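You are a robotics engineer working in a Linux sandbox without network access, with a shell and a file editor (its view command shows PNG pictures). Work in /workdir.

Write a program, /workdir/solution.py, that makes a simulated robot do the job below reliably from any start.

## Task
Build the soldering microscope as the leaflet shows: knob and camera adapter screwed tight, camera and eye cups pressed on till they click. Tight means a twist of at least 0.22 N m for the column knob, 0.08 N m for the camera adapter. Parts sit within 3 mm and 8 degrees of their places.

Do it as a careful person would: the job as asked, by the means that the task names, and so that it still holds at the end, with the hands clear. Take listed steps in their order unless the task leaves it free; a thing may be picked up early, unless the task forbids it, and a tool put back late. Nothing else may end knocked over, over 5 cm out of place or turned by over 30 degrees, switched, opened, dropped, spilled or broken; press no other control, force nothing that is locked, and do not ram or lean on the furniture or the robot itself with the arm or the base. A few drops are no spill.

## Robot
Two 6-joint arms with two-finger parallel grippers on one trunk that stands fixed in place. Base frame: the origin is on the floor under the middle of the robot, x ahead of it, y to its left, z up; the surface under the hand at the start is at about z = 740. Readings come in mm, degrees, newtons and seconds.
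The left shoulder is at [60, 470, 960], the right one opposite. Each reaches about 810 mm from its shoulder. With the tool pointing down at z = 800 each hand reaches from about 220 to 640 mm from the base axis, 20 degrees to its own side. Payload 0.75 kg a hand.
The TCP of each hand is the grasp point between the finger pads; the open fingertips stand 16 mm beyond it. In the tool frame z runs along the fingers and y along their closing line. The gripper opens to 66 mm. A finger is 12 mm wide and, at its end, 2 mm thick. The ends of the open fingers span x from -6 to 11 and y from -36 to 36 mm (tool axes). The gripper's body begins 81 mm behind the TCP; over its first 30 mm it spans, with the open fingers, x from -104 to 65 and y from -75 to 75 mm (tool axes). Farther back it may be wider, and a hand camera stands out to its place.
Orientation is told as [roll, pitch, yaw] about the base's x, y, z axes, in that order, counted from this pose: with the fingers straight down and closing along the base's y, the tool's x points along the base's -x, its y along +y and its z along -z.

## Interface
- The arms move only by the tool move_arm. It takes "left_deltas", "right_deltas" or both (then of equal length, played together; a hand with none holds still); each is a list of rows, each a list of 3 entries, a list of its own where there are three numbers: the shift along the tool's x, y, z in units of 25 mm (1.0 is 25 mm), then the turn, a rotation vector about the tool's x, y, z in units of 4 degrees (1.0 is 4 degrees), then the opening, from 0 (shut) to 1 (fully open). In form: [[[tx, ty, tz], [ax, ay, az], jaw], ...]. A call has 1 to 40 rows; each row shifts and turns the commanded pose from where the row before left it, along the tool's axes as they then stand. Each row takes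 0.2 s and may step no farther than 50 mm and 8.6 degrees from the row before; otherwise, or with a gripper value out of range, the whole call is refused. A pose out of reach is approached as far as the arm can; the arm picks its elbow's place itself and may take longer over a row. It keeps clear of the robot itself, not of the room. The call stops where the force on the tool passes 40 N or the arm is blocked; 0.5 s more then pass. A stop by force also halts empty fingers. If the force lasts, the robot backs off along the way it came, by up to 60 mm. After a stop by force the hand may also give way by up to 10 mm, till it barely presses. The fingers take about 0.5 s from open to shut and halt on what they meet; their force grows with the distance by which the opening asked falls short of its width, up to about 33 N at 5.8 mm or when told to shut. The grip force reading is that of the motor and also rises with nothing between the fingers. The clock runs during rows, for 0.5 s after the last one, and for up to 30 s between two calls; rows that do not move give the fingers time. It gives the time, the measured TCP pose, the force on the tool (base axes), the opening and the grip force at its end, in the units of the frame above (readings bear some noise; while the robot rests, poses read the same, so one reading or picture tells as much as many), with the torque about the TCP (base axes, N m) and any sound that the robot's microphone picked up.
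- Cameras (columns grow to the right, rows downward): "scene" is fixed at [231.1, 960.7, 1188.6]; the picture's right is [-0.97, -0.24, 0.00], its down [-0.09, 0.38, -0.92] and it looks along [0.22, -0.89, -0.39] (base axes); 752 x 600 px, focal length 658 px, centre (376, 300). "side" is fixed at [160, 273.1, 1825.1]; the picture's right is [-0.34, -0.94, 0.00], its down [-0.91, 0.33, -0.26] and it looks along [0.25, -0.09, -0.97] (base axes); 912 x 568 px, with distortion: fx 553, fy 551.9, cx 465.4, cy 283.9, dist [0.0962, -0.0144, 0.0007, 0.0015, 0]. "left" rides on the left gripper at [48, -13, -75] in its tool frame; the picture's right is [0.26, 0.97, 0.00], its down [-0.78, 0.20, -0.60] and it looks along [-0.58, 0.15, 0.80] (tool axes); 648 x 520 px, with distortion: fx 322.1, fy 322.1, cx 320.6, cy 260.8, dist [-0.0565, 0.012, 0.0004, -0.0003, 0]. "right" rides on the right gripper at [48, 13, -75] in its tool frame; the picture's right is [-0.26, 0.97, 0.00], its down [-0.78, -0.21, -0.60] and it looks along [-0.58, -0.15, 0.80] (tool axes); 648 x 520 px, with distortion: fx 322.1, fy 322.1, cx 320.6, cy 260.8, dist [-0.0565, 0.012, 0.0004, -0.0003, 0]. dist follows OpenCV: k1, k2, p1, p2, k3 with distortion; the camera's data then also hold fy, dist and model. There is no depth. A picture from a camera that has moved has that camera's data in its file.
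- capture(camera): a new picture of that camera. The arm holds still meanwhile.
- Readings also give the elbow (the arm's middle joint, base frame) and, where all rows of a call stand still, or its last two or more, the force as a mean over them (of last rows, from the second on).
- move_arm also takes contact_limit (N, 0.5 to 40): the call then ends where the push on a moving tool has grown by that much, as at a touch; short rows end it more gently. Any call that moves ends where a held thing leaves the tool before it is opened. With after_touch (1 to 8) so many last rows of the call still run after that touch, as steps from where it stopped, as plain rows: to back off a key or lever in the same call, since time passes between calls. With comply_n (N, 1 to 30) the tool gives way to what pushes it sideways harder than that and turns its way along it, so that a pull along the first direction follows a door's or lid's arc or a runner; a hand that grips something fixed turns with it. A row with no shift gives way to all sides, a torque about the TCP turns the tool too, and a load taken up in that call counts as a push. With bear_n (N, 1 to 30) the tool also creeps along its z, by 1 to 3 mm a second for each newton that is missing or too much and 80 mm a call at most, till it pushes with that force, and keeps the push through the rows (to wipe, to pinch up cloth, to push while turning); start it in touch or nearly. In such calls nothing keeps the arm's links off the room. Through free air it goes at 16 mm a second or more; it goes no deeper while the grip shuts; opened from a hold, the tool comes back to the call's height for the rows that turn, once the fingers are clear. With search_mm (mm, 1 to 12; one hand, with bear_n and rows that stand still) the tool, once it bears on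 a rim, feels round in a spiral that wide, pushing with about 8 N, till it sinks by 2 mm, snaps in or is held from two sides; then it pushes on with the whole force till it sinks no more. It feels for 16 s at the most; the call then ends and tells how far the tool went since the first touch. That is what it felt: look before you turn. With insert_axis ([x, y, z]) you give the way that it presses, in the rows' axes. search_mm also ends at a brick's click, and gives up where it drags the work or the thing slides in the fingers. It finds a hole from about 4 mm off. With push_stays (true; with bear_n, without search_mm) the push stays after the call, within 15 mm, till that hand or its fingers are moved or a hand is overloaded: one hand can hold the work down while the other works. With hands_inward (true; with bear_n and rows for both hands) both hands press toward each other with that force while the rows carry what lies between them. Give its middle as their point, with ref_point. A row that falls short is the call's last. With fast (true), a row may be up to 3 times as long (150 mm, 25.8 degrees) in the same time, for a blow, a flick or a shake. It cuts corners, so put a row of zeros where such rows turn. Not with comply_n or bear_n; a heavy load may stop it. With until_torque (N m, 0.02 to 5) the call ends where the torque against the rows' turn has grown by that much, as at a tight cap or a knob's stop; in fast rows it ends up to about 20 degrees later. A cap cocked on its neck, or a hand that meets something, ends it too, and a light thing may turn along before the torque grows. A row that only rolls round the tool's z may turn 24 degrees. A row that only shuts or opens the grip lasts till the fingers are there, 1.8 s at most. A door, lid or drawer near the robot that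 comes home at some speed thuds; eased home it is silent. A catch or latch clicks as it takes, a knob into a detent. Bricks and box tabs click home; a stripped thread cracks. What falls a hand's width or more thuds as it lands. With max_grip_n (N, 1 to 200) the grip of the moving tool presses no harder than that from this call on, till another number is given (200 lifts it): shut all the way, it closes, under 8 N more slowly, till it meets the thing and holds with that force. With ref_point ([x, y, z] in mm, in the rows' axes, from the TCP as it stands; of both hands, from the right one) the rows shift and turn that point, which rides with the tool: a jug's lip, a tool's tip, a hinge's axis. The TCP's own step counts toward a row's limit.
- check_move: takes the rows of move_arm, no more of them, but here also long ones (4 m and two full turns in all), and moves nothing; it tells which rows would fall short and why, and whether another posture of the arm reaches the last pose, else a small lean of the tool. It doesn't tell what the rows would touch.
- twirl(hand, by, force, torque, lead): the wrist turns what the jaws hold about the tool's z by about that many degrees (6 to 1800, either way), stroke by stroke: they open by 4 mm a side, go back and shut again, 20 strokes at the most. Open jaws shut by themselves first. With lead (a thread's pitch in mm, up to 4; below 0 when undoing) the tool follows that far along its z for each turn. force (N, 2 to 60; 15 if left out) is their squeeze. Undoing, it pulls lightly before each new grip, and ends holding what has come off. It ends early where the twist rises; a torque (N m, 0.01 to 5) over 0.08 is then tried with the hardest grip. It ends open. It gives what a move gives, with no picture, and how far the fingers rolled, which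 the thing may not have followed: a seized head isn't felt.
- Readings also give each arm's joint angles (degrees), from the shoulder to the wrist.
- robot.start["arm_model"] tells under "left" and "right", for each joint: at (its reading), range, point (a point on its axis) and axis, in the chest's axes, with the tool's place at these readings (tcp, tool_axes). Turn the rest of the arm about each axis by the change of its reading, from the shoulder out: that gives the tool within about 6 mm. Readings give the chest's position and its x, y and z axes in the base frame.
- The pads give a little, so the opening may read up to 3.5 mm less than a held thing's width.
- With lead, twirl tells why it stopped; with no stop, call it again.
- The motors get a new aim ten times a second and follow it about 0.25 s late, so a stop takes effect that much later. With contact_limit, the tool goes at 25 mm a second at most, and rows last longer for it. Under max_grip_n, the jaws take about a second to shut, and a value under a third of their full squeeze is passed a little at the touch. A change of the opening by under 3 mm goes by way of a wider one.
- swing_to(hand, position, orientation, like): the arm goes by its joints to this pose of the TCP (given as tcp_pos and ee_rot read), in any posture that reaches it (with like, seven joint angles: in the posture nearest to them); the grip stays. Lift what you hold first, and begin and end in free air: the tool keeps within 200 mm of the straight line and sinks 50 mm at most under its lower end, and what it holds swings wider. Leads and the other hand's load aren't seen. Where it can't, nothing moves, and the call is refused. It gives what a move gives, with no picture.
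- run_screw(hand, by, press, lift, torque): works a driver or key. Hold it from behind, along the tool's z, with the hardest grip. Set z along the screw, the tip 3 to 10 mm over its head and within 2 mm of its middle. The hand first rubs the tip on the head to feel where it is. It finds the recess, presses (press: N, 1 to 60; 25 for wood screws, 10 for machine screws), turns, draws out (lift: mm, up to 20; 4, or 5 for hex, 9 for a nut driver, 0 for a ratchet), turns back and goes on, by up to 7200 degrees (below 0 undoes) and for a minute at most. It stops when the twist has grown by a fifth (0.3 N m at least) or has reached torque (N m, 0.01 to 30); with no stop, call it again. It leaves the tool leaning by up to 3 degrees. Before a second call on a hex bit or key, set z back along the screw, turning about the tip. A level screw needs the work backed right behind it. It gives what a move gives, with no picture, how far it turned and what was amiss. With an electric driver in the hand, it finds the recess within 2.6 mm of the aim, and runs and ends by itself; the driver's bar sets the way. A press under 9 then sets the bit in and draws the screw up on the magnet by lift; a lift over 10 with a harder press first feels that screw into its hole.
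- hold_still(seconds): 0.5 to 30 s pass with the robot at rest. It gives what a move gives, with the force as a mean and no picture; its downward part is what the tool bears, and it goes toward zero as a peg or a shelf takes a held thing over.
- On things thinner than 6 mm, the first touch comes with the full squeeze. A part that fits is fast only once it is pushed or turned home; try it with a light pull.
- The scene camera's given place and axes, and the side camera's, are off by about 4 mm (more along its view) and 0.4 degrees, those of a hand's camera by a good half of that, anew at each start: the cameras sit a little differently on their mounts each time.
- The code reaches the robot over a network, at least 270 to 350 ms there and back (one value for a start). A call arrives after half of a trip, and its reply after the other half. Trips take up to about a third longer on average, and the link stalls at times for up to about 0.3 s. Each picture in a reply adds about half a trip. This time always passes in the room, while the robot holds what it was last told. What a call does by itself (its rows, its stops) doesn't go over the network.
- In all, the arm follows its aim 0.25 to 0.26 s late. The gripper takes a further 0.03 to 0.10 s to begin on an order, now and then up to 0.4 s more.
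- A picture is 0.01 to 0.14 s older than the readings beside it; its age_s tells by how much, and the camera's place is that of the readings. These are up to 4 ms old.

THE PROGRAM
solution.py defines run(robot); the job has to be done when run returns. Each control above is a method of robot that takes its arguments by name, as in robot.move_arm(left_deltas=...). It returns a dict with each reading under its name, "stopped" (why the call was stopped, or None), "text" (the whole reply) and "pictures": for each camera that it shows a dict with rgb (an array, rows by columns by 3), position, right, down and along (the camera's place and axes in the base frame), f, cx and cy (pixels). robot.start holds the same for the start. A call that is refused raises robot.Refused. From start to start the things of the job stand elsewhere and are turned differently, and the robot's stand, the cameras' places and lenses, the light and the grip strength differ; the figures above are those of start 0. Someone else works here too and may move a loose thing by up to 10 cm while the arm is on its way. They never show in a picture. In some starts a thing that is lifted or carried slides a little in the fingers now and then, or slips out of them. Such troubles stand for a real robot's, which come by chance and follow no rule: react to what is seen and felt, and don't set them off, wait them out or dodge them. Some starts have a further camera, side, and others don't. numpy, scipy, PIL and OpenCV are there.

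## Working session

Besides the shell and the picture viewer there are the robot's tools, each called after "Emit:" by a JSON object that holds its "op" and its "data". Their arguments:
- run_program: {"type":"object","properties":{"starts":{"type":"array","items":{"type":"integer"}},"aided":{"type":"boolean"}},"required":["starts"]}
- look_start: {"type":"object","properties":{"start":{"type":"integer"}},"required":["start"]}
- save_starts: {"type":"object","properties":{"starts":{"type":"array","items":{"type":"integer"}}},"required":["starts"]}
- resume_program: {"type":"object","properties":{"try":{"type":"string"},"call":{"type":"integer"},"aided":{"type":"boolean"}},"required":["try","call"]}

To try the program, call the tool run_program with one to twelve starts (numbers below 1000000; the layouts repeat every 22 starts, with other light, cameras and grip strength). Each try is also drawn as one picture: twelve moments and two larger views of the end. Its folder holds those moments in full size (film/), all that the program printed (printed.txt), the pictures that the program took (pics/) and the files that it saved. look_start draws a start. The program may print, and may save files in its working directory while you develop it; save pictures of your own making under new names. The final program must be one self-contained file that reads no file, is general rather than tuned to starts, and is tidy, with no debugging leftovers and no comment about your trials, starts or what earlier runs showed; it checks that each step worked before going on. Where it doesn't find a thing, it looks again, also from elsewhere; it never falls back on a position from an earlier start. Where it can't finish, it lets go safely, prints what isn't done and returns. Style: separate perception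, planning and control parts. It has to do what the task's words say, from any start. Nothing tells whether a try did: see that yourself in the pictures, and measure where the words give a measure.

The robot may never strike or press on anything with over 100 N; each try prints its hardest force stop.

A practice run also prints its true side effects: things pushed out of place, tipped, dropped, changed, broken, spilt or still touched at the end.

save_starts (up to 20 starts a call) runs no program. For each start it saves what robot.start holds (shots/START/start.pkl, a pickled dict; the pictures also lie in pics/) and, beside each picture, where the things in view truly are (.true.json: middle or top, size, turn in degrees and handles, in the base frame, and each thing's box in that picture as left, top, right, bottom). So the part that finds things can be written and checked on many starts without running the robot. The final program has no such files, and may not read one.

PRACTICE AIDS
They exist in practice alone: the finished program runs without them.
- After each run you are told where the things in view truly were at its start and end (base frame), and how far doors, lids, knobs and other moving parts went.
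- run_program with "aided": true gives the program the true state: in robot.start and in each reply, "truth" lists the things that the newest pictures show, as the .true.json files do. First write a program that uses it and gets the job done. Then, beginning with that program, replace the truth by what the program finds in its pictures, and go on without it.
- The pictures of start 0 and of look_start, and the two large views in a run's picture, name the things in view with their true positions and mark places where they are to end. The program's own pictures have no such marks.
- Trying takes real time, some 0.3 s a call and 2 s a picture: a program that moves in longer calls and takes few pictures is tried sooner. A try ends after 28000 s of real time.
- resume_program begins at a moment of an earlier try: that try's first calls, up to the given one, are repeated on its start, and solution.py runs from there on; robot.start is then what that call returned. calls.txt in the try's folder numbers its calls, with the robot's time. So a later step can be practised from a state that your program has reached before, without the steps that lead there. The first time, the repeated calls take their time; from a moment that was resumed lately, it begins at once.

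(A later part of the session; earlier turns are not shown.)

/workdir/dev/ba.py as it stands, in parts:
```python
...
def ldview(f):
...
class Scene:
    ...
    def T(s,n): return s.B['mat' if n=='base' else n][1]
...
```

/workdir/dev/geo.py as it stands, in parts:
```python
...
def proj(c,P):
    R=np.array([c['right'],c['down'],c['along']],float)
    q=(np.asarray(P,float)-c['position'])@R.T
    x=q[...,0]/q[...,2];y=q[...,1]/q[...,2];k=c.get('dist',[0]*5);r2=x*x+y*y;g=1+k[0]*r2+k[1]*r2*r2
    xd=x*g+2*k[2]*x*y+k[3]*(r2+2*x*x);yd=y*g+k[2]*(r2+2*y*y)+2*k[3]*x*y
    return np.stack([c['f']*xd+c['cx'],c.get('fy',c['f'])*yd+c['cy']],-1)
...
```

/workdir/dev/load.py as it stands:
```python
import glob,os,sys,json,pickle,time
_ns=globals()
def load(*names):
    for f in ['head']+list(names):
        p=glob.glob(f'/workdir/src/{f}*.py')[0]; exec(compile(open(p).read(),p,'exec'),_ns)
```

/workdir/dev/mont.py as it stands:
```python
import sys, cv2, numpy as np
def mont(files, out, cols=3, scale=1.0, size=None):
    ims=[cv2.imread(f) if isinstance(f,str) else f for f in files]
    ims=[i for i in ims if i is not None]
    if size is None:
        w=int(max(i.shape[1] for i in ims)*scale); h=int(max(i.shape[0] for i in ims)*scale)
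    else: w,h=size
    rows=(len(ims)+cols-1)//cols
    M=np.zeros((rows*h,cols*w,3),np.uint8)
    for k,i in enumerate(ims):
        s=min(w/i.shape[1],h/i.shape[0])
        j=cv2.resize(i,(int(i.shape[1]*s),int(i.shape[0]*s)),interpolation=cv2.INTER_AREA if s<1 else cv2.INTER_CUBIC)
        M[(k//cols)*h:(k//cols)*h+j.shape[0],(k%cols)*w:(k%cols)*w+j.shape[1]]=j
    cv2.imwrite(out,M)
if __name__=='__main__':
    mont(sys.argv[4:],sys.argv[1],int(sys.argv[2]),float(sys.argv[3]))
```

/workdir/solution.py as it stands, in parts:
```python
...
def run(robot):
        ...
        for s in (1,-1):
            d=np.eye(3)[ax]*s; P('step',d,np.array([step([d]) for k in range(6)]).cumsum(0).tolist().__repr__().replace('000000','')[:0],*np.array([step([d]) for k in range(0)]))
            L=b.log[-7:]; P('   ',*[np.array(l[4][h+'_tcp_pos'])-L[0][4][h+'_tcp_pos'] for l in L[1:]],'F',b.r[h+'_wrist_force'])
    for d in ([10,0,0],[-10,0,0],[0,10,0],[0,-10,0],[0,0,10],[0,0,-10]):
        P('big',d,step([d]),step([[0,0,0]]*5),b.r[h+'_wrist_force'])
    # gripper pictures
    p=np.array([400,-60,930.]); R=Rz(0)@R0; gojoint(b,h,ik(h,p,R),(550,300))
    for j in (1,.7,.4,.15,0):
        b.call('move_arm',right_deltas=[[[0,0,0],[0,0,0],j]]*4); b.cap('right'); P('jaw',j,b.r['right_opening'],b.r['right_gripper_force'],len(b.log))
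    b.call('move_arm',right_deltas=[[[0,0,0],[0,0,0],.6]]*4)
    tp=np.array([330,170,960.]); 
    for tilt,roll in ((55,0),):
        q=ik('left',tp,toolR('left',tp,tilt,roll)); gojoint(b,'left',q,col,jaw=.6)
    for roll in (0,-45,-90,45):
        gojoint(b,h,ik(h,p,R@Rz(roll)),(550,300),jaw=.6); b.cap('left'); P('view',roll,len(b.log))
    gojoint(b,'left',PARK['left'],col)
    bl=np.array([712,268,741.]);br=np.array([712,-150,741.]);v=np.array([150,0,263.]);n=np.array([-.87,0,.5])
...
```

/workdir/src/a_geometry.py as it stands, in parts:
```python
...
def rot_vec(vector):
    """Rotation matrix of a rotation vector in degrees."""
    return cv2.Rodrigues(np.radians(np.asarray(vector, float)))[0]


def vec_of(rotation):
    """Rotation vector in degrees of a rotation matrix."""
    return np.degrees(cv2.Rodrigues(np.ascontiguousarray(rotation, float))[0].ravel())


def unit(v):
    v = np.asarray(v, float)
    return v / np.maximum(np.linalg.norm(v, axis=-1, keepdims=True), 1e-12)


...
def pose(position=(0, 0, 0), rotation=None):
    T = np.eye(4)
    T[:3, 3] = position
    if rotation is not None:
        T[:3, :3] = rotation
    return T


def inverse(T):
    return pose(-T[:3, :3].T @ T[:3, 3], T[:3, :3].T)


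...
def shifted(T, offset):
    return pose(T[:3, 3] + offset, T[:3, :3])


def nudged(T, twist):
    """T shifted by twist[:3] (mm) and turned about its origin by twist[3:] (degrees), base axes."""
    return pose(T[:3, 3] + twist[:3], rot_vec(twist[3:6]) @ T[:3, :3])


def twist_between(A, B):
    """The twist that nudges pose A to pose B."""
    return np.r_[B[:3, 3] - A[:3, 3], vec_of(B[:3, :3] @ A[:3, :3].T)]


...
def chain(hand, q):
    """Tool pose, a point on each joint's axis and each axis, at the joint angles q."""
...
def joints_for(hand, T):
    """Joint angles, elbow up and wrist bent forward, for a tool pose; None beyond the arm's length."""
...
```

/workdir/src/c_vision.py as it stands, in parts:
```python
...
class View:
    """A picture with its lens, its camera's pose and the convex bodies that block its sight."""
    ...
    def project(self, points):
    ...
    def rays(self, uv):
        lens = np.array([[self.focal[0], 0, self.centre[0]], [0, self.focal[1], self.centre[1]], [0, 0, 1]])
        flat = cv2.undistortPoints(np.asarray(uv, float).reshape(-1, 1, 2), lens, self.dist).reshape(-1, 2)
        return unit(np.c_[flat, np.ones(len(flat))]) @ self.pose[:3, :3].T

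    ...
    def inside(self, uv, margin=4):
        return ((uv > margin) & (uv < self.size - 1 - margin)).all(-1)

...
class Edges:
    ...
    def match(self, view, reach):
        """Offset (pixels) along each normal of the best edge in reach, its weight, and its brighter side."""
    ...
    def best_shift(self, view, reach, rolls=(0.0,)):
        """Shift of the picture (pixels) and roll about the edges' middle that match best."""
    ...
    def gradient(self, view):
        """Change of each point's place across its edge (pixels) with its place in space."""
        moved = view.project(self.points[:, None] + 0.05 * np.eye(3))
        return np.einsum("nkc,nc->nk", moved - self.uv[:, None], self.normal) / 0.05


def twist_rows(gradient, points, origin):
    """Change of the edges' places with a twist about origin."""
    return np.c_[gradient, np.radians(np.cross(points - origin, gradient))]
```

View /workdir/start0/pics/000_scene.png

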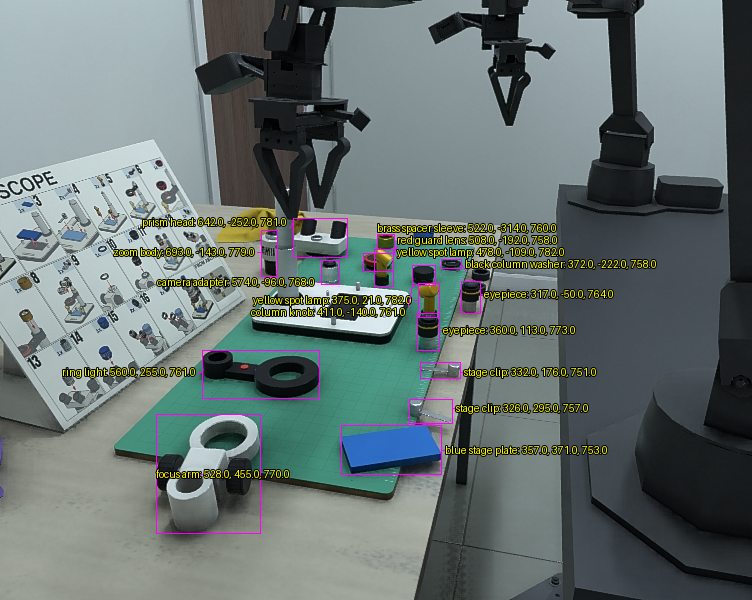

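View /workdir/start0/pics/000_side.png

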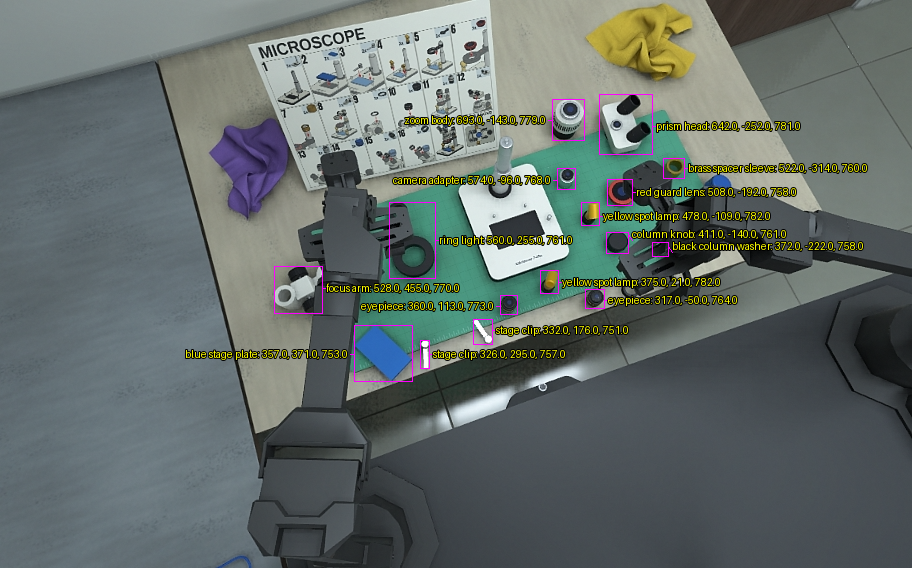

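```bash
cd /workdir; ls runs/007_start13/pics | tr '\n' ' '; cat runs/007_start13/out.txt; python3 -c "
import sys; sys.path.insert(0,'dev')
from mont import mont
import glob
f=sorted(glob.glob('runs/007_start13/pics/0[7-9]*_*.png'))
print(f)
mont(f[:9],'view/a.png',3,0.8)
"
```

```text
000_left.json 000_left.png 000_right.json 000_right.png 000_scene.json 000_scene.png 000_side.json 000_side.png 070_right.json 070_right.png 072_right.json 072_right.png 075_right.json 075_right.png 077_right.json 077_right.png 079_right.json 079_right.png 085_left.json 085_left.png 087_left.json 087_left.png 090_left.json 090_left.png 093_left.json 093_left.png 098_right.json 098_right.png 101_right.json 101_right.png 103_right.json 103_right.png 106_right.json 106_right.png err [ 0.  -2.3  2.6] [ 0.13 -0.41  0.18 -2.1   0.12  1.1 ]
zero [array([-0.2, -0.1, -0.4]), array([ 0. , -0.1,  0.1]), array([-0.1,  0. , -0.2])]
step [1. 0. 0.] 
    [-0.1 -0.1 -1.3] [-0.5 -0.4 -2.4] [-0.6 -0.3 -3.3] [-0.5  0.1 -4.1] [ 0.2  0.3 -4.8] [ 1.   0.7 -4.8] F [-6.6, -3.0, 0.1]
step [-1. -0. -0.] 
    [0.2 0.2 0.1] [0.2 0.1 0.1] [0.5 0.2 0.2] [0.5 0.1 0.1] [-0.6 -0.6 -2.4] [-0.9 -0.8 -2.8] F [3.9, 1.0, 0.0]
step [0. 1. 0.] 
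    [ 0.  -0.2 -0.1] [-0.5 -0.3 -0.1] [-1.   0.7  0.2] [-1.2  1.8  0. ] [-1.6  2.3  0. ] [-2.5  2.8  0.2] F [-3.7, -2.8, -1.2]
step [-0. -1. -0.] 
    [-0.1  0.3  0.1] [-0.1  0.4  0.2] [0.1 0.8 0. ] [0. 1. 0.] [0.  1.1 0. ] [-0.4  0.3 -1. ] F [5.0, 2.6, 0.3]
step [0. 0. 1.] 
    [ 0.  -0.1 -0.1] [-0.2 -0.3 -0.2] [-0.8 -0.7 -0.5] [-1.1 -1.5 -0.5] [-1.4 -1.7 -0.6] [-1.5 -1.9 -0.5] F [1.5, 1.1, -2.2]
step [-0. -0. -1.] 
    [0.1 0.  0.2] [0.5 0.2 0.5] [0.9 0.3 0.9] [1.1 0.3 1. ] [1.6 0.6 1.5] [1.8 0.6 1.7] F [2.0, 2.5, -0.1]
big [10, 0, 0] [ 7.4 -1.6  2.9] [0.5 0.1 0.1] [-6.5, -2.4, 0.5]
big [-10, 0, 0] [-4.9 -2.8 -8.7] [-0.4  0.1  0.2] [7.0, 2.9, -1.6]
big [0, 10, 0] [-3.1  9.6  3.5] [0.2 0.1 0.4] [-1.7, -2.2, -0.1]
big [0, -10, 0] [ 0.6 -4.8 -3.2] [-0.1 -0.5 -0.1] [6.7, 3.3, -1.1]
big [0, 0, 10] [-3.2 -2.   3.7] [0.3 0.2 0.8] [1.7, 0.9, -2.6]
big [0, 0, -10] [3.9 2.2 2.8] [-0.1 -0.2 -0.3] [2.8, 1.1, 0.5]
jaw 1 66.1 0.0 57
jaw 0.7 45.9 0.0 59
jaw 0.4 26.1 0.1 61
jaw 0.15 9.9 0.0 63
jaw 0 0.1 25.4 65
view 0 69
view -45 71
view -90 73
view 45 75
leaf 0.92 0.17 180 0.9729003952892644 None
leaf 0.8 0.17 220 0.85142636906499 None
leaf 0.85 0.45 150 0.9868130470108186 None
leaf 0.85 0.72 180 0.9974346123009631 None
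['runs/007_start13/pics/070_right.png', 'runs/007_start13/pics/072_right.png', 'runs/007_start13/pics/075_right.png', 'runs/007_start13/pics/077_right.png', 'runs/007_start13/pics/079_right.png', 'runs/007_start13/pics/085_left.png', 'runs/007_start13/pics/087_left.png', 'runs/007_start13/pics/090_left.png', 'runs/007_start13/pics/093_left.png', 'runs/007_start13/pics/098_right.png']
```

View /workdir/view/a.png

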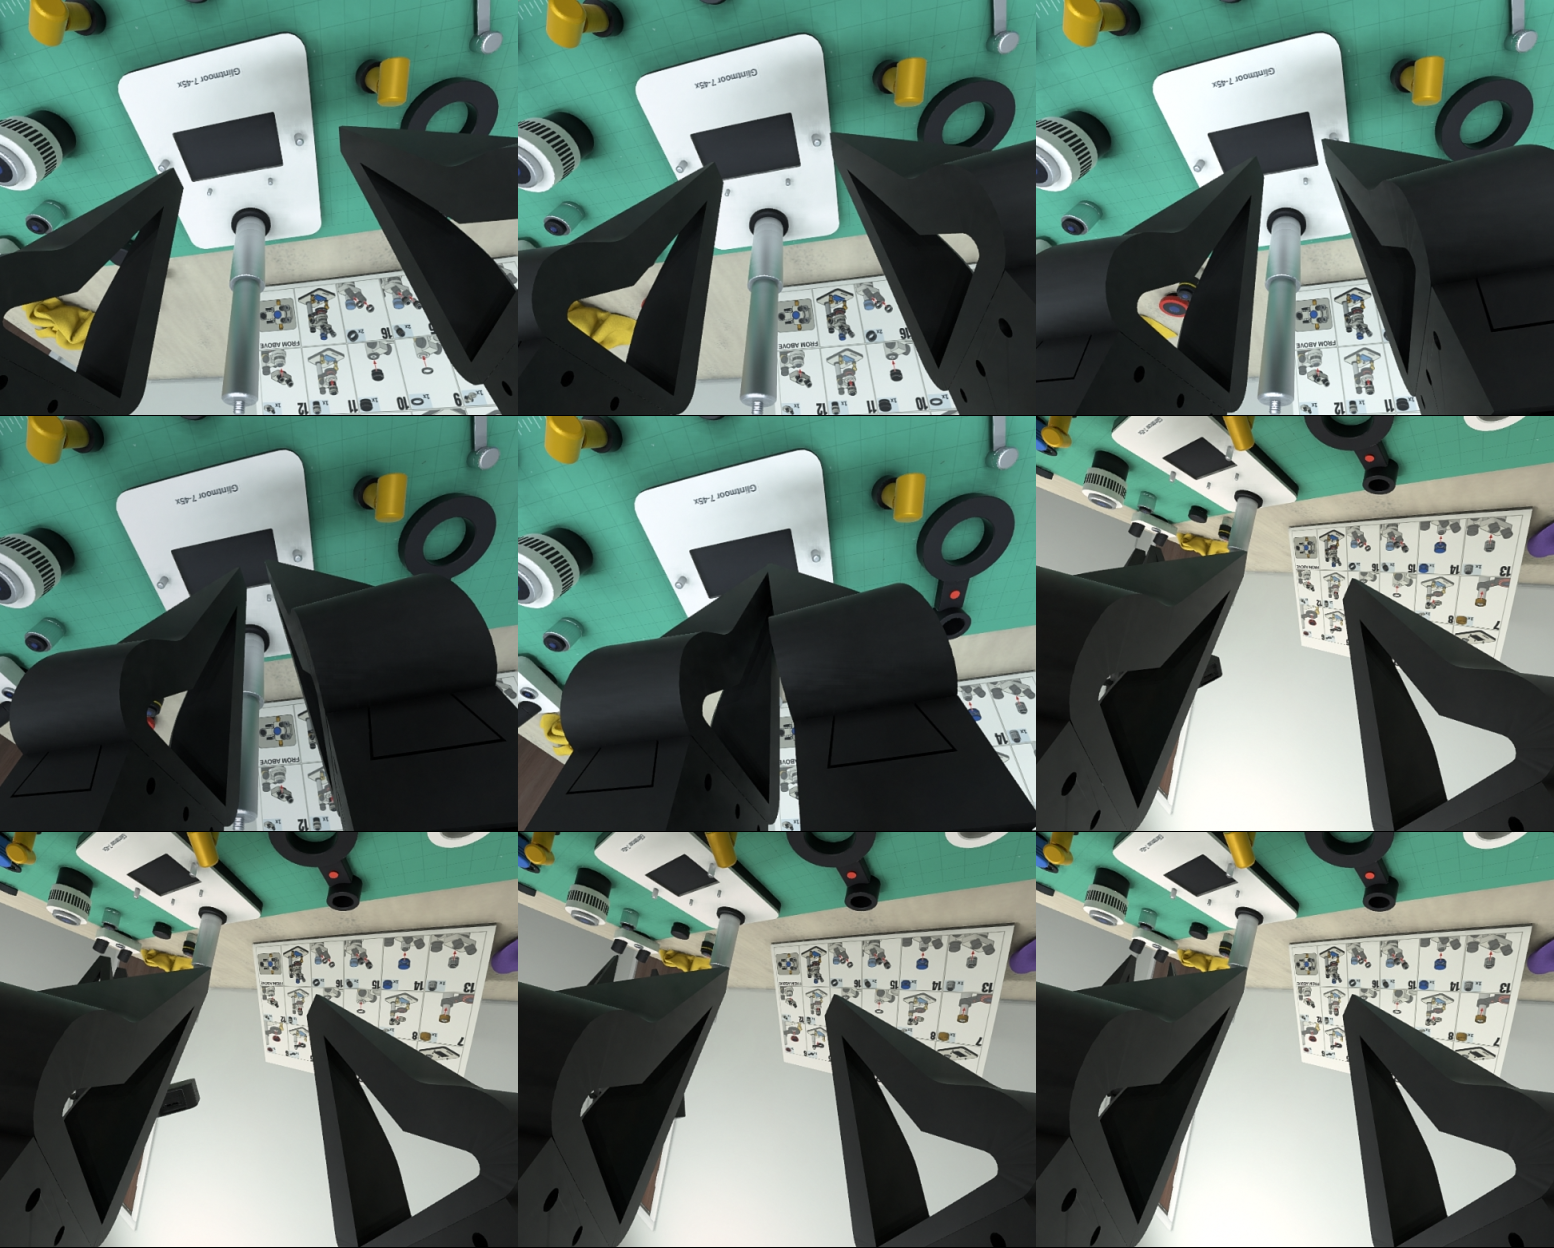

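```bash
cd /workdir; python3 -c "
import sys; sys.path.insert(0,'dev')
from mont import mont
import cv2, numpy as np
ims=[]
for n in ('070','075'):
    i=cv2.imread(f'runs/007_start13/pics/{n}_right.png'); i=(255*(i/255.)**0.5).astype('uint8')
    i=cv2.resize(i[130:],None,fx=2,fy=2,interpolation=cv2.INTER_CUBIC)
    for x in range(0,648,50): cv2.line(i,(2*x,0),(2*x,8),(0,0,255)); cv2.putText(i,str(x),(2*x,20),0,.4,(0,0,255))
    for y in range(150,520,50): cv2.line(i,(0,2*(y-130)),(8,2*(y-130)),(0,0,255)); cv2.putText(i,str(y),(10,2*(y-130)),0,.4,(0,0,255))
    ims.append(i)
mont(ims,'view/a.png',1,1)
"
```

```text
(no output)
```

View /workdir/view/a.png

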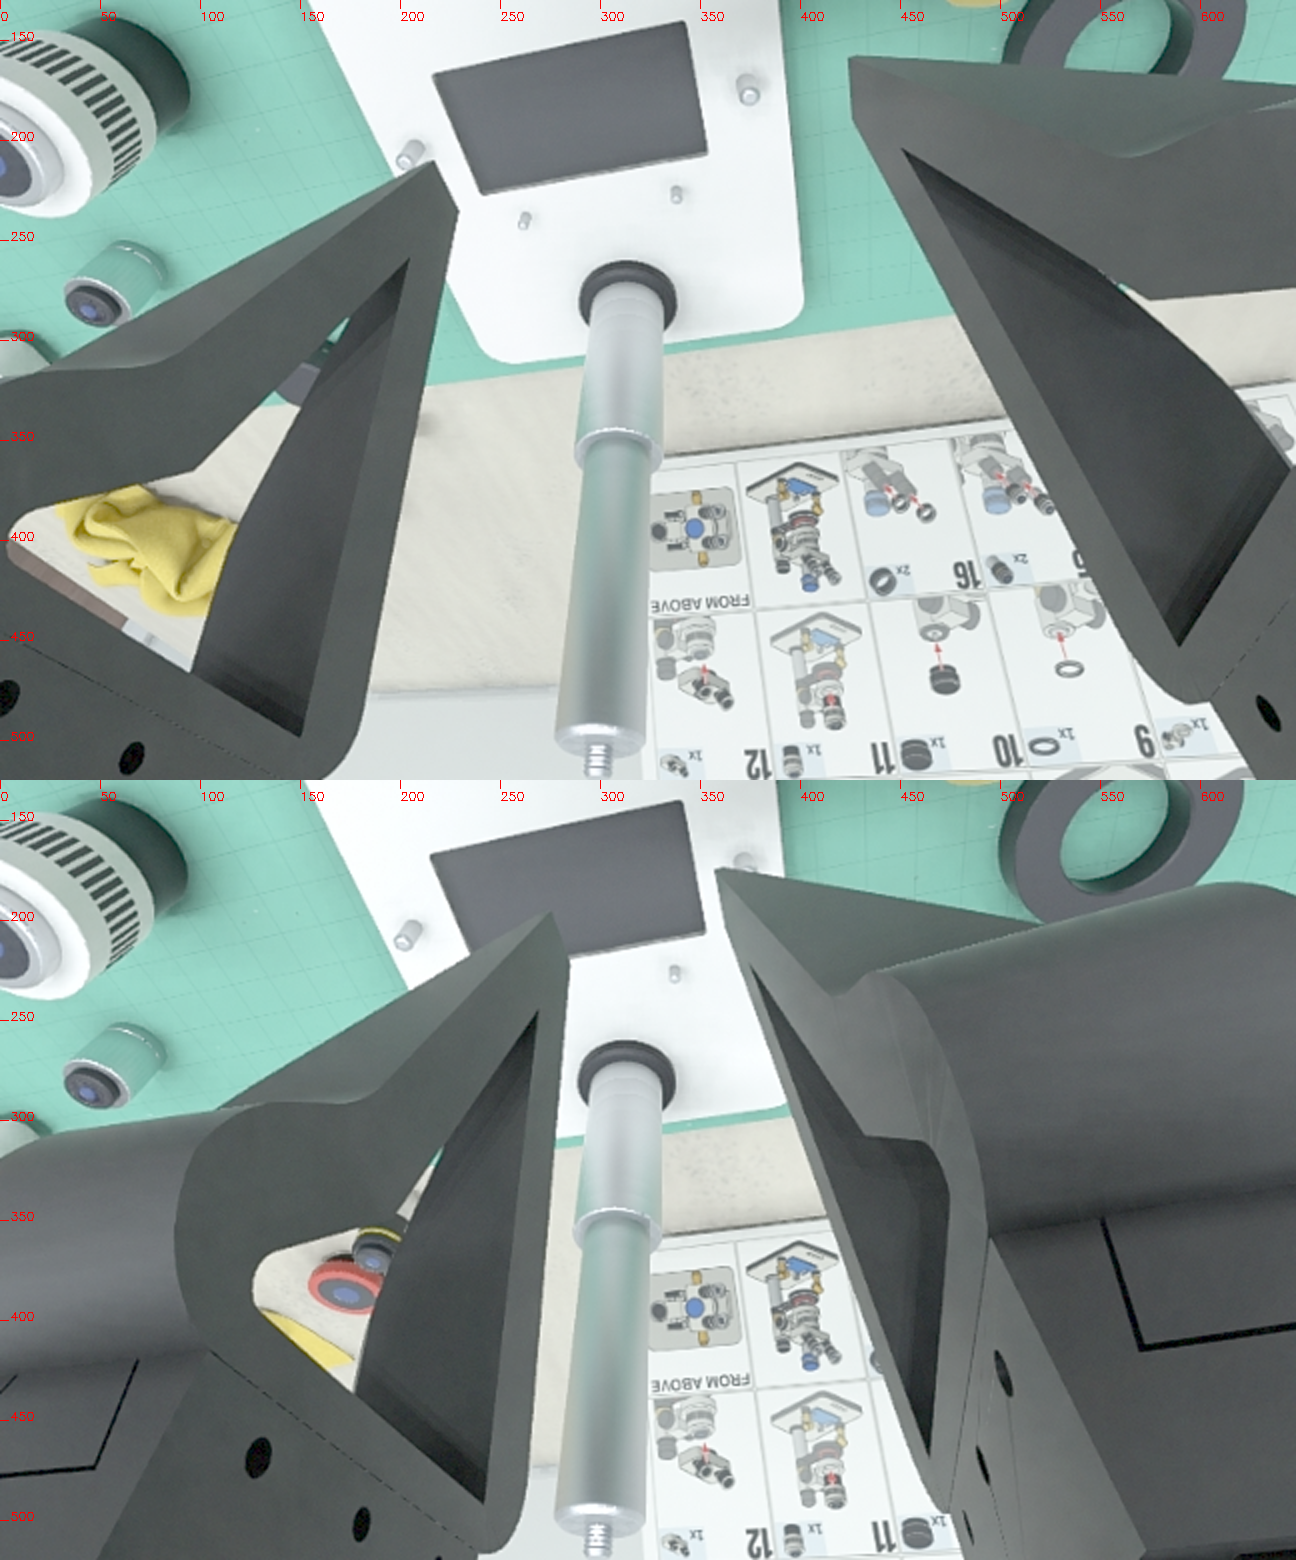

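```bash
cd /workdir; cat > dev/f1.py <<'E'
import sys; sys.path.insert(0,'/workdir/dev')
from ba import *
from scipy.optimize import least_squares
np.set_printoptions(precision=2,suppress=True,linewidth=200)
v=ldview('runs/007_start13/pics/070_right.png')
s=pickle.load(open('shots/13/start.pkl','rb'))
M={}
for h in HANDS:
    L=[]
    for f in glob.glob('shots/*/start.pkl'):
        s=pickle.load(open(f,'rb')); p,R=lib.pose(s,h); w=View(s['pictures'][h]); L.append(inverse(pose(p,R))@w.pose)
    L=np.array(L); M[h]=L.mean(0); print(h,M[h][:3,3],L[:,:3,3].std(0),'\n',np.round(M[h][:3,:3].T,4).tolist(),L[:,:3,:3].std(0).max(), vec_of(M[h][:3,:3]))
obs={(66.1,-1):[(217,210),(229,235),(204,259),(150.5,498)],(66.1,1):[(424.5,158.5),(426,189),(450.5,203.5),(589.5,453.5)],
(26.1,-1):[(275.5,195.5),(285,221.5),(269,245),(242.5,491.5)],(26.1,1):[(358.5,174),(363.5,203),(375.5,221),(464.5,468.5)]}
u,_,vt=np.linalg.svd(M['right'][:3,:3]); N=pose(M['right'][:3,3],u@vt)
def res(x):
    v.pose=nudged(N,x[:6]); r=[x[:6]/[2,2,2,.3,.3,.3]*.3]
    P=x[6:].reshape(4,3)
    for (o,sg),uv in obs.items():
        Q=P*[1,sg,1]+[0,sg*o/2,0]; r.append((v.project(Q)-np.array(uv)+.25).ravel())
    return np.concatenate(r)
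x=least_squares(res,np.r_[np.zeros(6),[6,0,16,-6,0,16,0,0,0,-20,0,-60]]).x
print(x[:6],'\n',x[6:].reshape(4,3),res(x)[6:])
def onp(uv,y):
    r=v.rays(np.array(uv,float)); return v.eye+r*((y-v.eye[1])/r[:,1:2])
print(onp([(180,500),(165,520),(10,452),(4,400),(97,365),(75,313),(20,316)],-33.05))
print(onp([(106,416),(87,360),(100,310),(125,291),(180,290),(127,383),(262,495),(250,515)],-13.05))
E
OMP_NUM_THREADS=1 python3 dev/f1.py; python3 -c "
import sys; sys.path.insert(0,'dev')
from mont import mont
import cv2, numpy as np, glob, pickle
ims=[]
for n in (0,13,5,12):
    s=pickle.load(open(f'shots/{n}/start.pkl','rb')); c=s['pictures']['scene']; import geo
    u=geo.proj(c,np.array(s['left_tcp_pos'])+[0,0,90]).astype(int); i=c['rgb'][...,::-1]; i=(255*(i/255.)**0.5).astype('uint8')
    i=cv2.warpAffine(i,np.array([[2.5,0,-2.5*(u[0]-130)],[0,2.5,-2.5*(u[1]-130)]]),(650,650),flags=cv2.INTER_CUBIC); ims.append(i); print(s['left_tcp_pos'],s['left_ee_rot'],c['position'])
mont(ims,'view/a.png',2,1)
"
```

```text
left [ 47.72 -12.69 -75.06] [0.22 0.27 0.13] 
 [[0.2559, 0.9667, 0.0], [-0.7757, 0.2054, -0.5968], [-0.5769, 0.1527, 0.8024]] 0.001037959065860252 [-31.16 -23.99  72.44]
right [ 47.69  12.67 -74.48] [0.3  0.27 0.15] 
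 [[-0.256, 0.9667, 0.0003], [-0.7757, -0.2052, -0.5968], [-0.5769, -0.153, 0.8024]] 0.0010919203317500683 [-25.67 -33.39 100.79]
[-0.   -0.69 -0.    0.05 -0.   -0.06] 
 [[  8.89   0.43  19.63]
 [ -0.48   0.07  18.55]
 [  2.92   1.99   0.68]
 [-16.32   7.19 -53.11]] [ 0.28 -0.19  0.31 -0.22  0.46  0.21  0.15  0.09 -0.09  0.09  0.46 -0.24  0.64  0.38 -0.04 -0.66 -0.74 -0.29 -0.11  0.08 -0.25 -0.41 -0.18  0.02 -0.1   0.5  -0.28  0.29 -0.44 -0.27 -0.02  0.63]
[[-16.07 -33.05 -53.91]
 [-13.33 -33.05 -57.82]
 [ 19.14 -33.05 -59.34]
 [ 23.66 -33.05 -55.38]
 [ 15.47 -33.05 -44.76]
 [ 23.65 -33.05 -41.14]
 [ 29.12 -33.05 -46.87]]
[[ 26.28 -13.05 -60.79]
 [ 30.88 -13.05 -58.22]
 [ 32.66 -13.05 -53.98]
 [ 31.69 -13.05 -50.33]
 [ 25.29 -13.05 -43.23]
 [ 25.9  -13.05 -57.3 ]
 [ -9.4  -13.05 -56.21]
 [ -5.87 -13.05 -59.86]]
[458.1, 333.9, 1018.9] [0.5, 1.2, -0.1] [ 231.1  960.7 1188.6]
[342.9, 82.3, 974.0] [1.1, 0.8, -0.2] [ -26.3 -949.8 1075.4]
[319.0, 153.4, 1052.7] [0.9, 0.7, -0.1] [ 355.4 -894.4 1183. ]
[367.1, 199.5, 1027.1] [0.8, 0.9, -0.2] [ 124.   873.3 1303.1]
```

View /workdir/view/a.png

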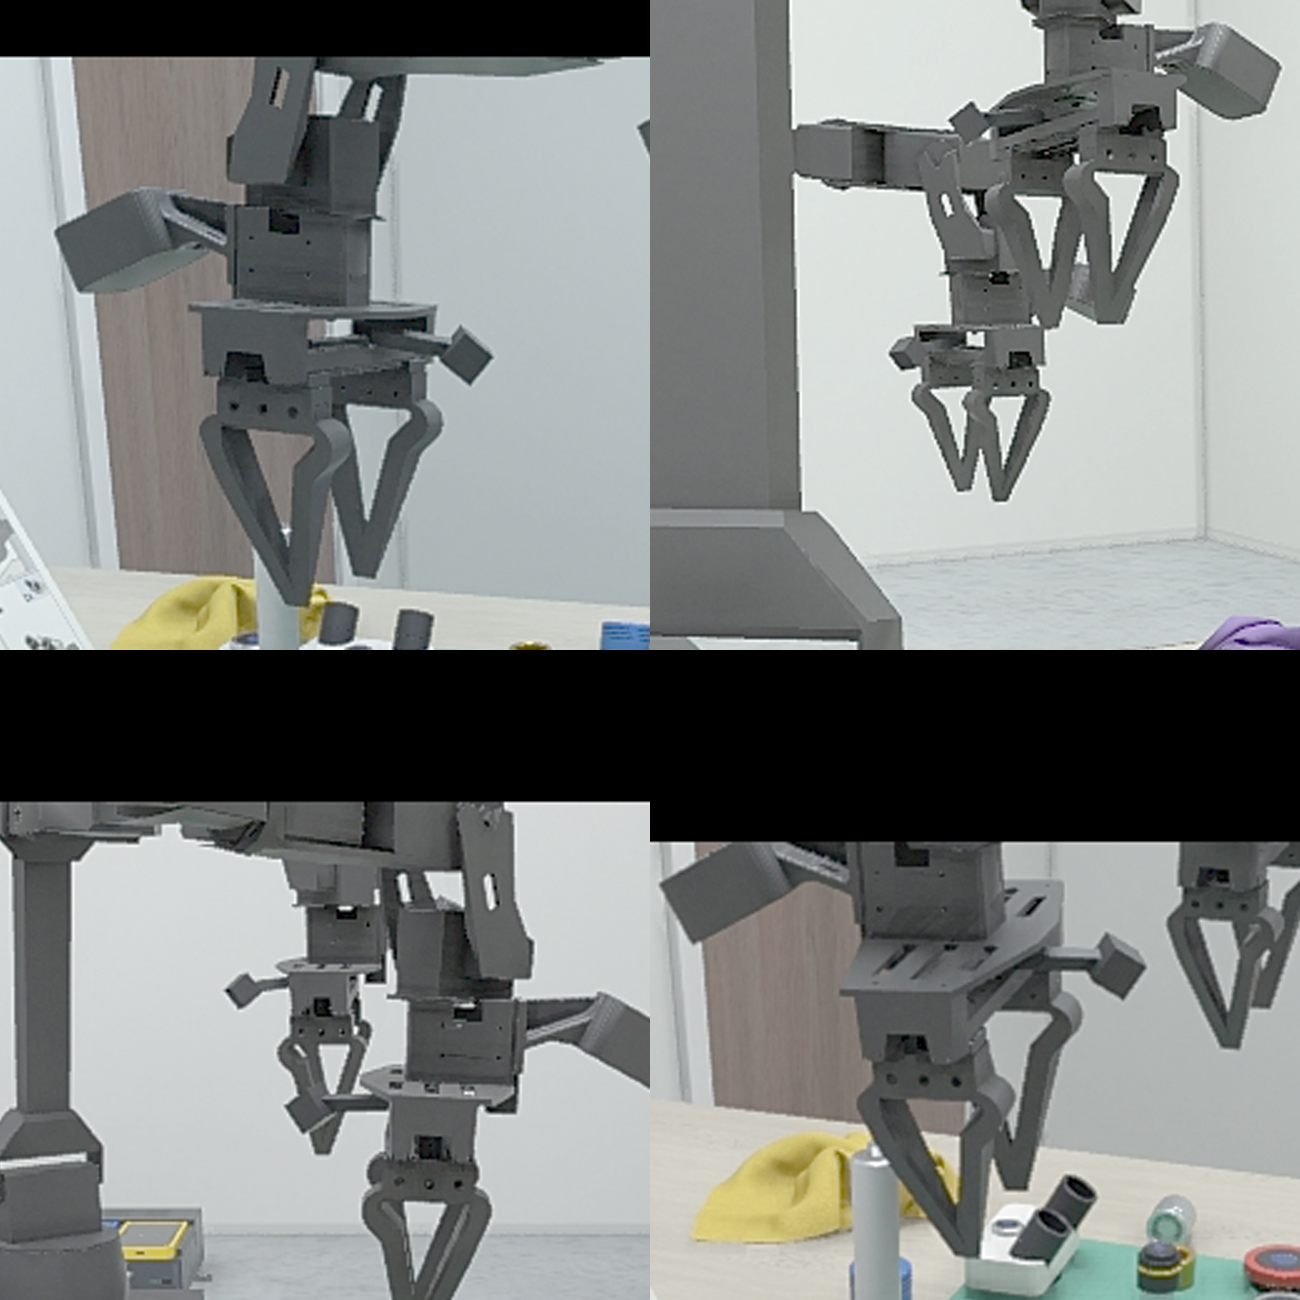

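```bash
cd /workdir; cat > dev/f2.py <<'E'
import sys; sys.path.insert(0,'/workdir/dev')
from ba import *
np.set_printoptions(precision=2,suppress=True,linewidth=200)
def orth(M): u,_,vt=np.linalg.svd(M); return u@vt
N={h:pose((47.7,-12.7*SIDE[h],-74.8),orth(np.array([[0.256*SIDE[h],0.9667,0],[-0.7757,0.2053*SIDE[h],-0.5968],[-0.5769,0.153*SIDE[h],0.8024]]).T)) for h in HANDS}
groups=[]
vs=[]
for n,o in (('070',66.1),('072',45.9),('075',26.1),('077',9.9)):
    v=ldview(f'runs/007_start13/pics/{n}_right.png'); v.o=o; vs.append(v)
groups.append(['right',N['right'].copy(),vs])
for f in sorted(glob.glob('shots/*/start.pkl')):
    s=pickle.load(open(f,'rb'))
    for h in HANDS:
        v=View(s['pictures'][h]); v.o=s[h+'_opening']; v.name=f; groups.append([h,N[h].copy(),[v]])
P=np.array([8.9,0.4,19.6, -0.5,0.1,18.5, -20,6,  22,12.])
def wire(P,o):
    A,B,E,F=P[:3],P[3:6],np.r_[P[6:8],-45],np.r_[P[8:10],-25]
    pts=[];tan=[];ins=[]
    for a,b,t in((A,B,np.linspace(.2,.8,8)),(B,E,np.linspace(.04,1,30)),(A,F,np.linspace(.05,.9,24))):
        pts.append(a+(b-a)*t[:,None]); tan.append(np.tile(unit(b-a),(len(t),1)))
    p=np.concatenate(pts)+[0,o/2,0]; t=np.concatenate(tan); c=np.array([4,o/2+2,5.])
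    return np.r_[p,p*[1,-1,1]],np.r_[t,t*[1,-1,1]],np.r_[np.tile(c,(len(p),1)),np.tile(c*[1,-1,1],(len(p),1))]
class W(Edges):
    def __init__(s,v,P):
        s.points,t,c=wire(P,v.o); s.uv=v.project(s.points); run=unit(v.project(s.points+.2*t)-s.uv); s.normal=run[:,::-1]*[1,-1]
        s.normal*=np.sign(((s.uv-v.project(c))*s.normal).sum(1))[:,None]; s.contrast=np.full((len(s.uv),3),100.); s.sure=np.ones(len(s.uv),bool)
# init F from picture
v=vs[0]; v.pose=nudged(N['right'],np.array([0,-.7,0,0,0,0.]))
from scipy.optimize import least_squares
def tri(obs):
    def r(x):
        out=[]
        for (o,sg),(a,b) in obs.items():
            u=v.project(np.r_[x,-25]*[1,sg,1]+[0,sg*o/2,0]); d=unit(np.subtract(b,a)); out.append((u-a)@[d[1],-d[0]])
        return out
    return least_squares(r,[20,10]).x
P[8:10]=tri({(66.1,-1):((217,210),(25,313)),(66.1,1):((424.5,158.5),(648,173)),(26.1,-1):((275.5,195.5),(110,292)),(26.1,1):((358.5,174),(520,203))}); print(P)
for it,reach in enumerate((14,10,8,5,4,3,2,2,2,2)):
    n=6*len(groups)+len(P); H=np.zeros((n,n)); g=np.zeros(n); st=[]
    for i,G in enumerate(groups):
        sl=np.r_[6*i:6*i+6,n-len(P):n]; s=np.r_[[2.]*3,[.3]*3]; H[sl[:6],sl[:6]]+=1/s**2; g[sl[:6]]+=twist_between(G[1],N[G[0]])/s**2
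        for v in G[2]:
            v.pose=G[1]
            if it==0 and i>0:
                sh,_=W(v,P).best_shift(v,20); G[1]=v.pose=shifted(G[1],-G[1][:3,:2]@sh*0.25)
            e=W(v,P); off,w,_=e.match(v,reach); gr=e.gradient(v); w=w*v.inside(e.uv)/(1+(off/reach*2)**2)**2
            J=np.c_[-twist_rows(gr,e.points,v.eye),np.array([((wire(P+d*.01,v.o)[0]-e.points)*gr).sum(1)*100 for d in np.eye(len(P))]).T]
            if it<3: J[:,6:]*=(i==0)
            H[np.ix_(sl,sl)]+=J.T@(J*w[:,None]); g[sl]+=J.T@(w*off); st.append(np.median(np.abs(off)))
    H[-len(P):,-len(P):]+=np.eye(len(P))*.01
    x=np.linalg.solve(H,g); P+=x[-len(P):]
    for i,G in enumerate(groups): G[1]=nudged(G[1],x[6*i:6*i+6])
    print(it,P,np.median(st),np.max(st))
D=np.array([twist_between(N[G[0]],G[1]) for G in groups]); print(D[0],D[1::2].mean(0),D[2::2].mean(0),D.std(0),np.abs(D).max(0)); print(np.array(st))
pickle.dump((P,groups[0][1]),open('dev/f2.pkl','wb'))
E
OMP_NUM_THREADS=1 python3 dev/f2.py
```

```text
[  8.9    0.4   19.6   -0.5    0.1   18.5  -20.     6.    18.03  19.67]
0 [  8.97   0.45  20.16  -0.81   0.02  18.27 -22.43   6.02  18.12  21.03] 1.312297358793656 3.3372324021053927
1 [  8.91   0.53  20.5   -0.72  -0.03  18.1  -23.34   6.33  17.97  21.19] 1.6625667376185587 3.126548939864158
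2 [  8.95   0.52  20.48  -0.7   -0.05  18.08 -23.66   6.44  17.88  21.3 ] 0.30180199031709615 1.7598682551024312
3 [  8.4    0.56  17.5   -1.5    0.11  16.32 -23.04   5.94  16.9   19.15] 0.16942214218376328 1.0687488957063689
4 [  8.43   0.55  17.4   -1.51   0.12  16.33 -22.99   5.91  16.9   19.15] 0.10629395722581741 0.5645904046950685
5 [  8.44   0.55  17.38  -1.52   0.12  16.33 -22.98   5.91  16.91  19.12] 0.09798696676612015 0.5984913637804301
6 [  8.42   0.55  17.42  -1.55   0.13  16.37 -22.99   5.9   16.91  19.09] 0.09586565056487842 0.5708895906266276
7 [  8.39   0.55  17.49  -1.58   0.13  16.45 -23.06   5.91  16.91  19.08] 0.09323722221101055 0.4707625611052849
8 [  8.38   0.55  17.5   -1.59   0.13  16.46 -23.06   5.91  16.91  19.07] 0.09501880087632253 0.4895091236269145
9 [  8.38   0.55  17.5   -1.59   0.13  16.46 -23.06   5.91  16.91  19.07] 0.09314887592060223 0.48938213595183533
[-0.93 -0.74 -2.72 -0.08  0.13 -0.07] [ 0.12 -0.14  0.23 -0.05  0.   -0.12] [-0.09 -0.09 -0.14 -0.03 -0.01  0.11] [1.92 1.38 2.43 0.15 0.11 0.19] [4.77 4.2  6.09 0.44 0.39 0.51]
[0.12 0.16 0.29 0.49 0.12 0.08 0.08 0.11 0.07 0.09 0.08 0.09 0.1  0.1  0.08 0.09 0.13 0.09 0.09 0.1  0.08 0.1  0.09 0.1  0.08 0.11 0.1  0.09 0.11 0.09 0.1  0.09 0.09 0.09 0.11 0.08 0.08 0.09 0.09
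 0.09 0.12 0.11 0.1  0.1  0.11 0.08 0.08 0.2  0.09 0.09 0.13 0.08 0.09 0.09 0.09 0.08 0.11 0.1  0.12 0.07 0.1  0.18 0.09 0.1  0.1  0.09 0.09 0.1 ]
```

```bash
cd /workdir; cat runs/007_start13/pics/070_right.json; cat > dev/k1.py <<'E'
import sys; sys.path.insert(0,'/workdir/dev')
from ba import *
np.set_printoptions(precision=2,suppress=True,linewidth=200)
L=pickle.load(open('runs/007_start13/log.pkl','rb')); h='right'
def TT(r): return pose(*lib.pose(r,h))
i0=[i for i,l in enumerate(L) if l[0]=='move_arm' and len(l[1].get('right_deltas',[]))==1][0]
C=TT(L[i0-1][4]); S=[];TA=[];Q=[]
for l in L[i0:i0+51]:
    for t,a,j in l[1]['right_deltas']: C=C@pose(np.array(t)*25,rot_vec(np.array(a)*4))
    r=l[4]; q=joints_for(h,TT(r)); T,p,ax=chain(h,q); F=np.array(r[h+'_wrist_force']); M=np.array(r[h+'_wrist_torque'])
    tau=np.cross(ax,T[:3,3]-p)@F/1000+ax@M; S.append(joints_for(h,C)-q); TA.append(tau); Q.append(q)
S=np.array(S);TA=np.array(TA);Q=np.array(Q)
for j in range(6):
    A=np.c_[S[:,j],np.ones(len(S))]; k=np.linalg.lstsq(A,TA[:,j],rcond=None)[0]; print(j,k,'Nm/rad',k[0]*57.3,'res',(TA[:,j]-A@k).std(),'range',TA[:,j].min(),TA[:,j].max(),S[:,j].min(),S[:,j].max())
for s,t,q in list(zip(S,TA,Q))[::2]: print(s,t,q-Q[0])
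print(L[i0+3][4].keys()); print(L[i0+3][2]['text'])
E
OMP_NUM_THREADS=1 python3 dev/k1.py
```

```text
{"position": [352.0, -50.8, 1005.1], "right": [0.2503, 0.9681, -0.0088], "down": [0.7722, -0.1942, 0.6049], "along": [0.584, -0.1582, -0.7963], "f": 322.1, "cx": 320.6, "cy": 260.8, "fy": 322.1, "dist": [-0.0565, 0.012, 0.0004, -0.0003, 0], "model": "radial", "age_s": 0.044}0 [-1.09 -0.1 ] Nm/rad -62.496687099431654 res 0.29480054317744736 range -0.68742 0.9630800000000002 -0.41457662782099547 0.2832023373442034
1 [-0.81 -0.35] Nm/rad -46.43221668879108 res 0.555434544122159 range -1.4143194767113716 1.9492544585327822 -1.3867574359750563 0.22394939807946201
2 [-3.16 -1.54] Nm/rad -180.89758925410655 res 0.40969252742867357 range -1.97627993467966 2.069463502002848 -1.1097106752606294 0.11206481910025445
3 [0.18 0.02] Nm/rad 10.244507631287412 res 0.07304705934481534 range -0.1647483297620094 0.18144254992799863 -0.2546581682138802 0.271843491742227
4 [ 3.44 -0.29] Nm/rad 196.95823026762596 res 0.4800155283463074 range -1.2046767382308017 1.1205876002265054 -0.22393534755368805 0.28481307755562923
5 [-0.05 -0.  ] Nm/rad -2.964873673646706 res 0.024979852341735526 range -0.04818261531446968 0.07405069383447449 -0.5493614197557122 0.25893116537070293
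[-0.    0.01 -0.1   0.01  0.09 -0.01] [-0.69 -1.41 -1.06 -0.16 -0.29 -0.03] [0. 0. 0. 0. 0. 0.]
[ 0.05 -0.01 -0.04 -0.25 -0.04  0.26] [-0.23 -1.35 -1.43 -0.09 -0.52 -0.03] [-0.05  0.02 -0.05  0.26  0.13 -0.26]
[-0.09  0.11 -0.63  0.03  0.11 -0.18] [ 0.42 -0.53  0.78  0.03  0.51 -0.04] [-0.04  0.2   0.02  0.13  0.18 -0.06]
[-0.22  0.18 -1.01 -0.01  0.22 -0.25] [ 0.14 -0.08  1.75  0.03  1.01 -0.  ] [-0.02  0.44 -0.11  0.31  0.26 -0.21]
[-0.31  0.12 -1.02  0.1   0.19 -0.42] [0.25 0.16 1.96 0.06 1.08 0.01] [-0.05  0.81 -0.62  0.35  0.5  -0.27]
[-0.19 -0.19 -0.53 -0.04  0.11 -0.2 ] [-0.18  0.16  0.47  0.02  0.28  0.03] [-0.05  0.81 -0.59  0.34  0.38 -0.26]
[-0.07 -0.54  0.06 -0.1  -0.12  0.04] [-0.02 -0.46 -1.49  0.04 -0.75  0.02] [-0.05  0.85 -0.66  0.26  0.41 -0.27]
[ 0.04 -0.86  0.06 -0.11 -0.01  0.05] [-0.56 -0.16 -1.12 -0.08 -0.62  0.03] [-0.04  0.87 -0.16  0.11  0.09 -0.05]
[ 0.24 -0.63 -0.29 -0.22  0.03  0.22] [-0.3  -0.24 -0.86 -0.03 -0.46  0.02] [-0.01  0.81 -0.08 -0.02  0.18  0.16]
[ 0.18 -0.53 -0.45 -0.16  0.08  0.13] [-0.26  0.37  0.39 -0.02  0.13  0.01] [ 0.26  0.87 -0.2  -0.32  0.25  0.64]
[ 0.19 -0.26 -0.8  -0.06  0.07 -0.04] [-0.35  0.83  1.74 -0.03  0.84 -0.01] [ 0.47  0.78 -0.13 -0.65  0.38  1.19]
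[-0.04 -0.4  -0.57 -0.    0.07 -0.27] [ 0.03  0.16  0.25 -0.    0.13  0.02] [ 0.48  0.74 -0.08 -0.47  0.26  1.04]
[-0.27 -0.65 -0.2   0.03 -0.06 -0.32] [-0.17  0.42 -0.43 -0.   -0.28  0.04] [ 0.49  0.82 -0.17 -0.27  0.26  0.7 ]
[-0.41 -0.81 -0.11  0.08 -0.1  -0.4 ] [-0.1  -0.29 -1.62 -0.03 -0.82  0.02] [ 0.41  0.82  0.01 -0.08  0.18  0.4 ]
[-0.39 -0.93 -0.36  0.08  0.28 -0.39] [-0.02  0.54 -1.02 -0.06 -0.76 -0.02] [ 0.39  0.78  0.12 -0.06  0.11  0.36]
[-0.32 -1.01 -0.54 -0.    0.15 -0.25] [ 0.06  0.51 -0.09  0.02 -0.22  0.  ] [0.32 0.7  0.14 0.05 0.56 0.2 ]
[-0.3  -1.15 -0.65 -0.02  0.2  -0.22] [ 0.12  1.1   0.25  0.02 -0.11  0.01] [0.3  0.68 0.1  0.08 0.83 0.15]
[-0.29 -1.01 -0.41 -0.05 -0.09 -0.18] [ 0.69  0.99 -0.1   0.14 -0.21  0.02] [0.29 0.69 0.01 0.09 0.8  0.13]
[-0.26 -0.8  -0.35 -0.08 -0.05 -0.14] [ 0.29  0.29 -0.53  0.05 -0.33 -0.  ] [0.26 0.65 0.1  0.1  0.45 0.11]
[-0.25 -0.61 -0.22 -0.1  -0.07 -0.12] [ 0.63 -0.02 -0.77  0.13 -0.42  0.04] [0.25 0.62 0.12 0.1  0.16 0.11]
[-0.23  0.15 -0.96  0.01  0.1  -0.27] [ 0.51 -0.09  1.68  0.1   0.98  0.01] [-0.36  1.4  -1.72  0.72  1.01 -0.85]
[ 0.25 -1.28 -0.06 -0.11 -0.06  0.07] [-0.37  0.64 -1.49 -0.11 -0.95 -0.04] [-0.25  1.29 -0.04  0.12  0.15 -0.08]
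[ 0.16 -0.4  -0.85 -0.25  0.16  0.25] [-0.58  0.13  0.74 -0.09  0.39 -0.02] [ 0.94  1.24 -0.65 -0.93  0.55  1.64]
[-0.26 -1.2  -0.11 -0.07  0.01 -0.15] [-0.18  0.31 -1.72 -0.02 -1.05  0.02] [0.26 1.2  0.02 0.08 0.08 0.14]
[-0.26 -1.29 -0.84  0.05  0.12 -0.33] [-0.05  1.33  0.39  0.02 -0.08  0.03] [ 0.27  0.49 -0.03  0.05  1.54  0.22]
[-0.25 -0.53 -0.05  0.01 -0.03 -0.3 ] [-0.22 -0.32 -0.96 -0.07 -0.45 -0.01] [ 0.25  0.55 -0.08 -0.01  0.13  0.29]
dict_keys(['stopped', 't', 'left_tcp_pos', 'left_ee_rot', 'left_wrist_force', 'left_wrist_torque', 'left_opening', 'left_gripper_force', 'left_joint angles', 'left_elbow', 'right_tcp_pos', 'right_ee_rot', 'right_wrist_force', 'right_wrist_torque', 'right_opening', 'right_gripper_force', 'right_joint angles', 'right_elbow', "right joints allow a turn about the tool's z of", 'chest position', 'chest axes'])
t: 19.5
left_tcp_pos: [411.1, 598.9, 1105.6]
left_ee_rot: [-1.5, -4.0, 20.1]
left_wrist_force: [4.1, 1.3, 1.0]
left_wrist_torque: [0.04, 0.03, 0.06]
left_opening: 66.0
left_gripper_force: 0.2
left_joint angles: [-21.0, 0.8, 0.0, 80.5, 1.6, 94.8, -0.8]
left_elbow: [120.4, 492.1, 1261.3]
right_tcp_pos: [559.6, -202.6, 920.8]
right_ee_rot: [-1.5, -35.0, 29.4]
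right_wrist_force: [-1.6, -0.8, 2.0]
right_wrist_torque: [-0.05, 0.06, 0.0]
right_opening: 66.1
right_gripper_force: 0.1
right_joint angles: [28.5, 24.6, 0.0, 89.8, -2.1, 30.7, 1.1]
right_elbow: [214.5, -387.3, 1207.1]
right joints allow a turn about the tool's z of: [170.0, -170.0]
chest position: [-0.1, -0.0, 960.0]
chest axes: [[1.0, 0.0, 0.0], [0.0, 1.0, 0.0], [0.0, 0.0, 1.0]]
```

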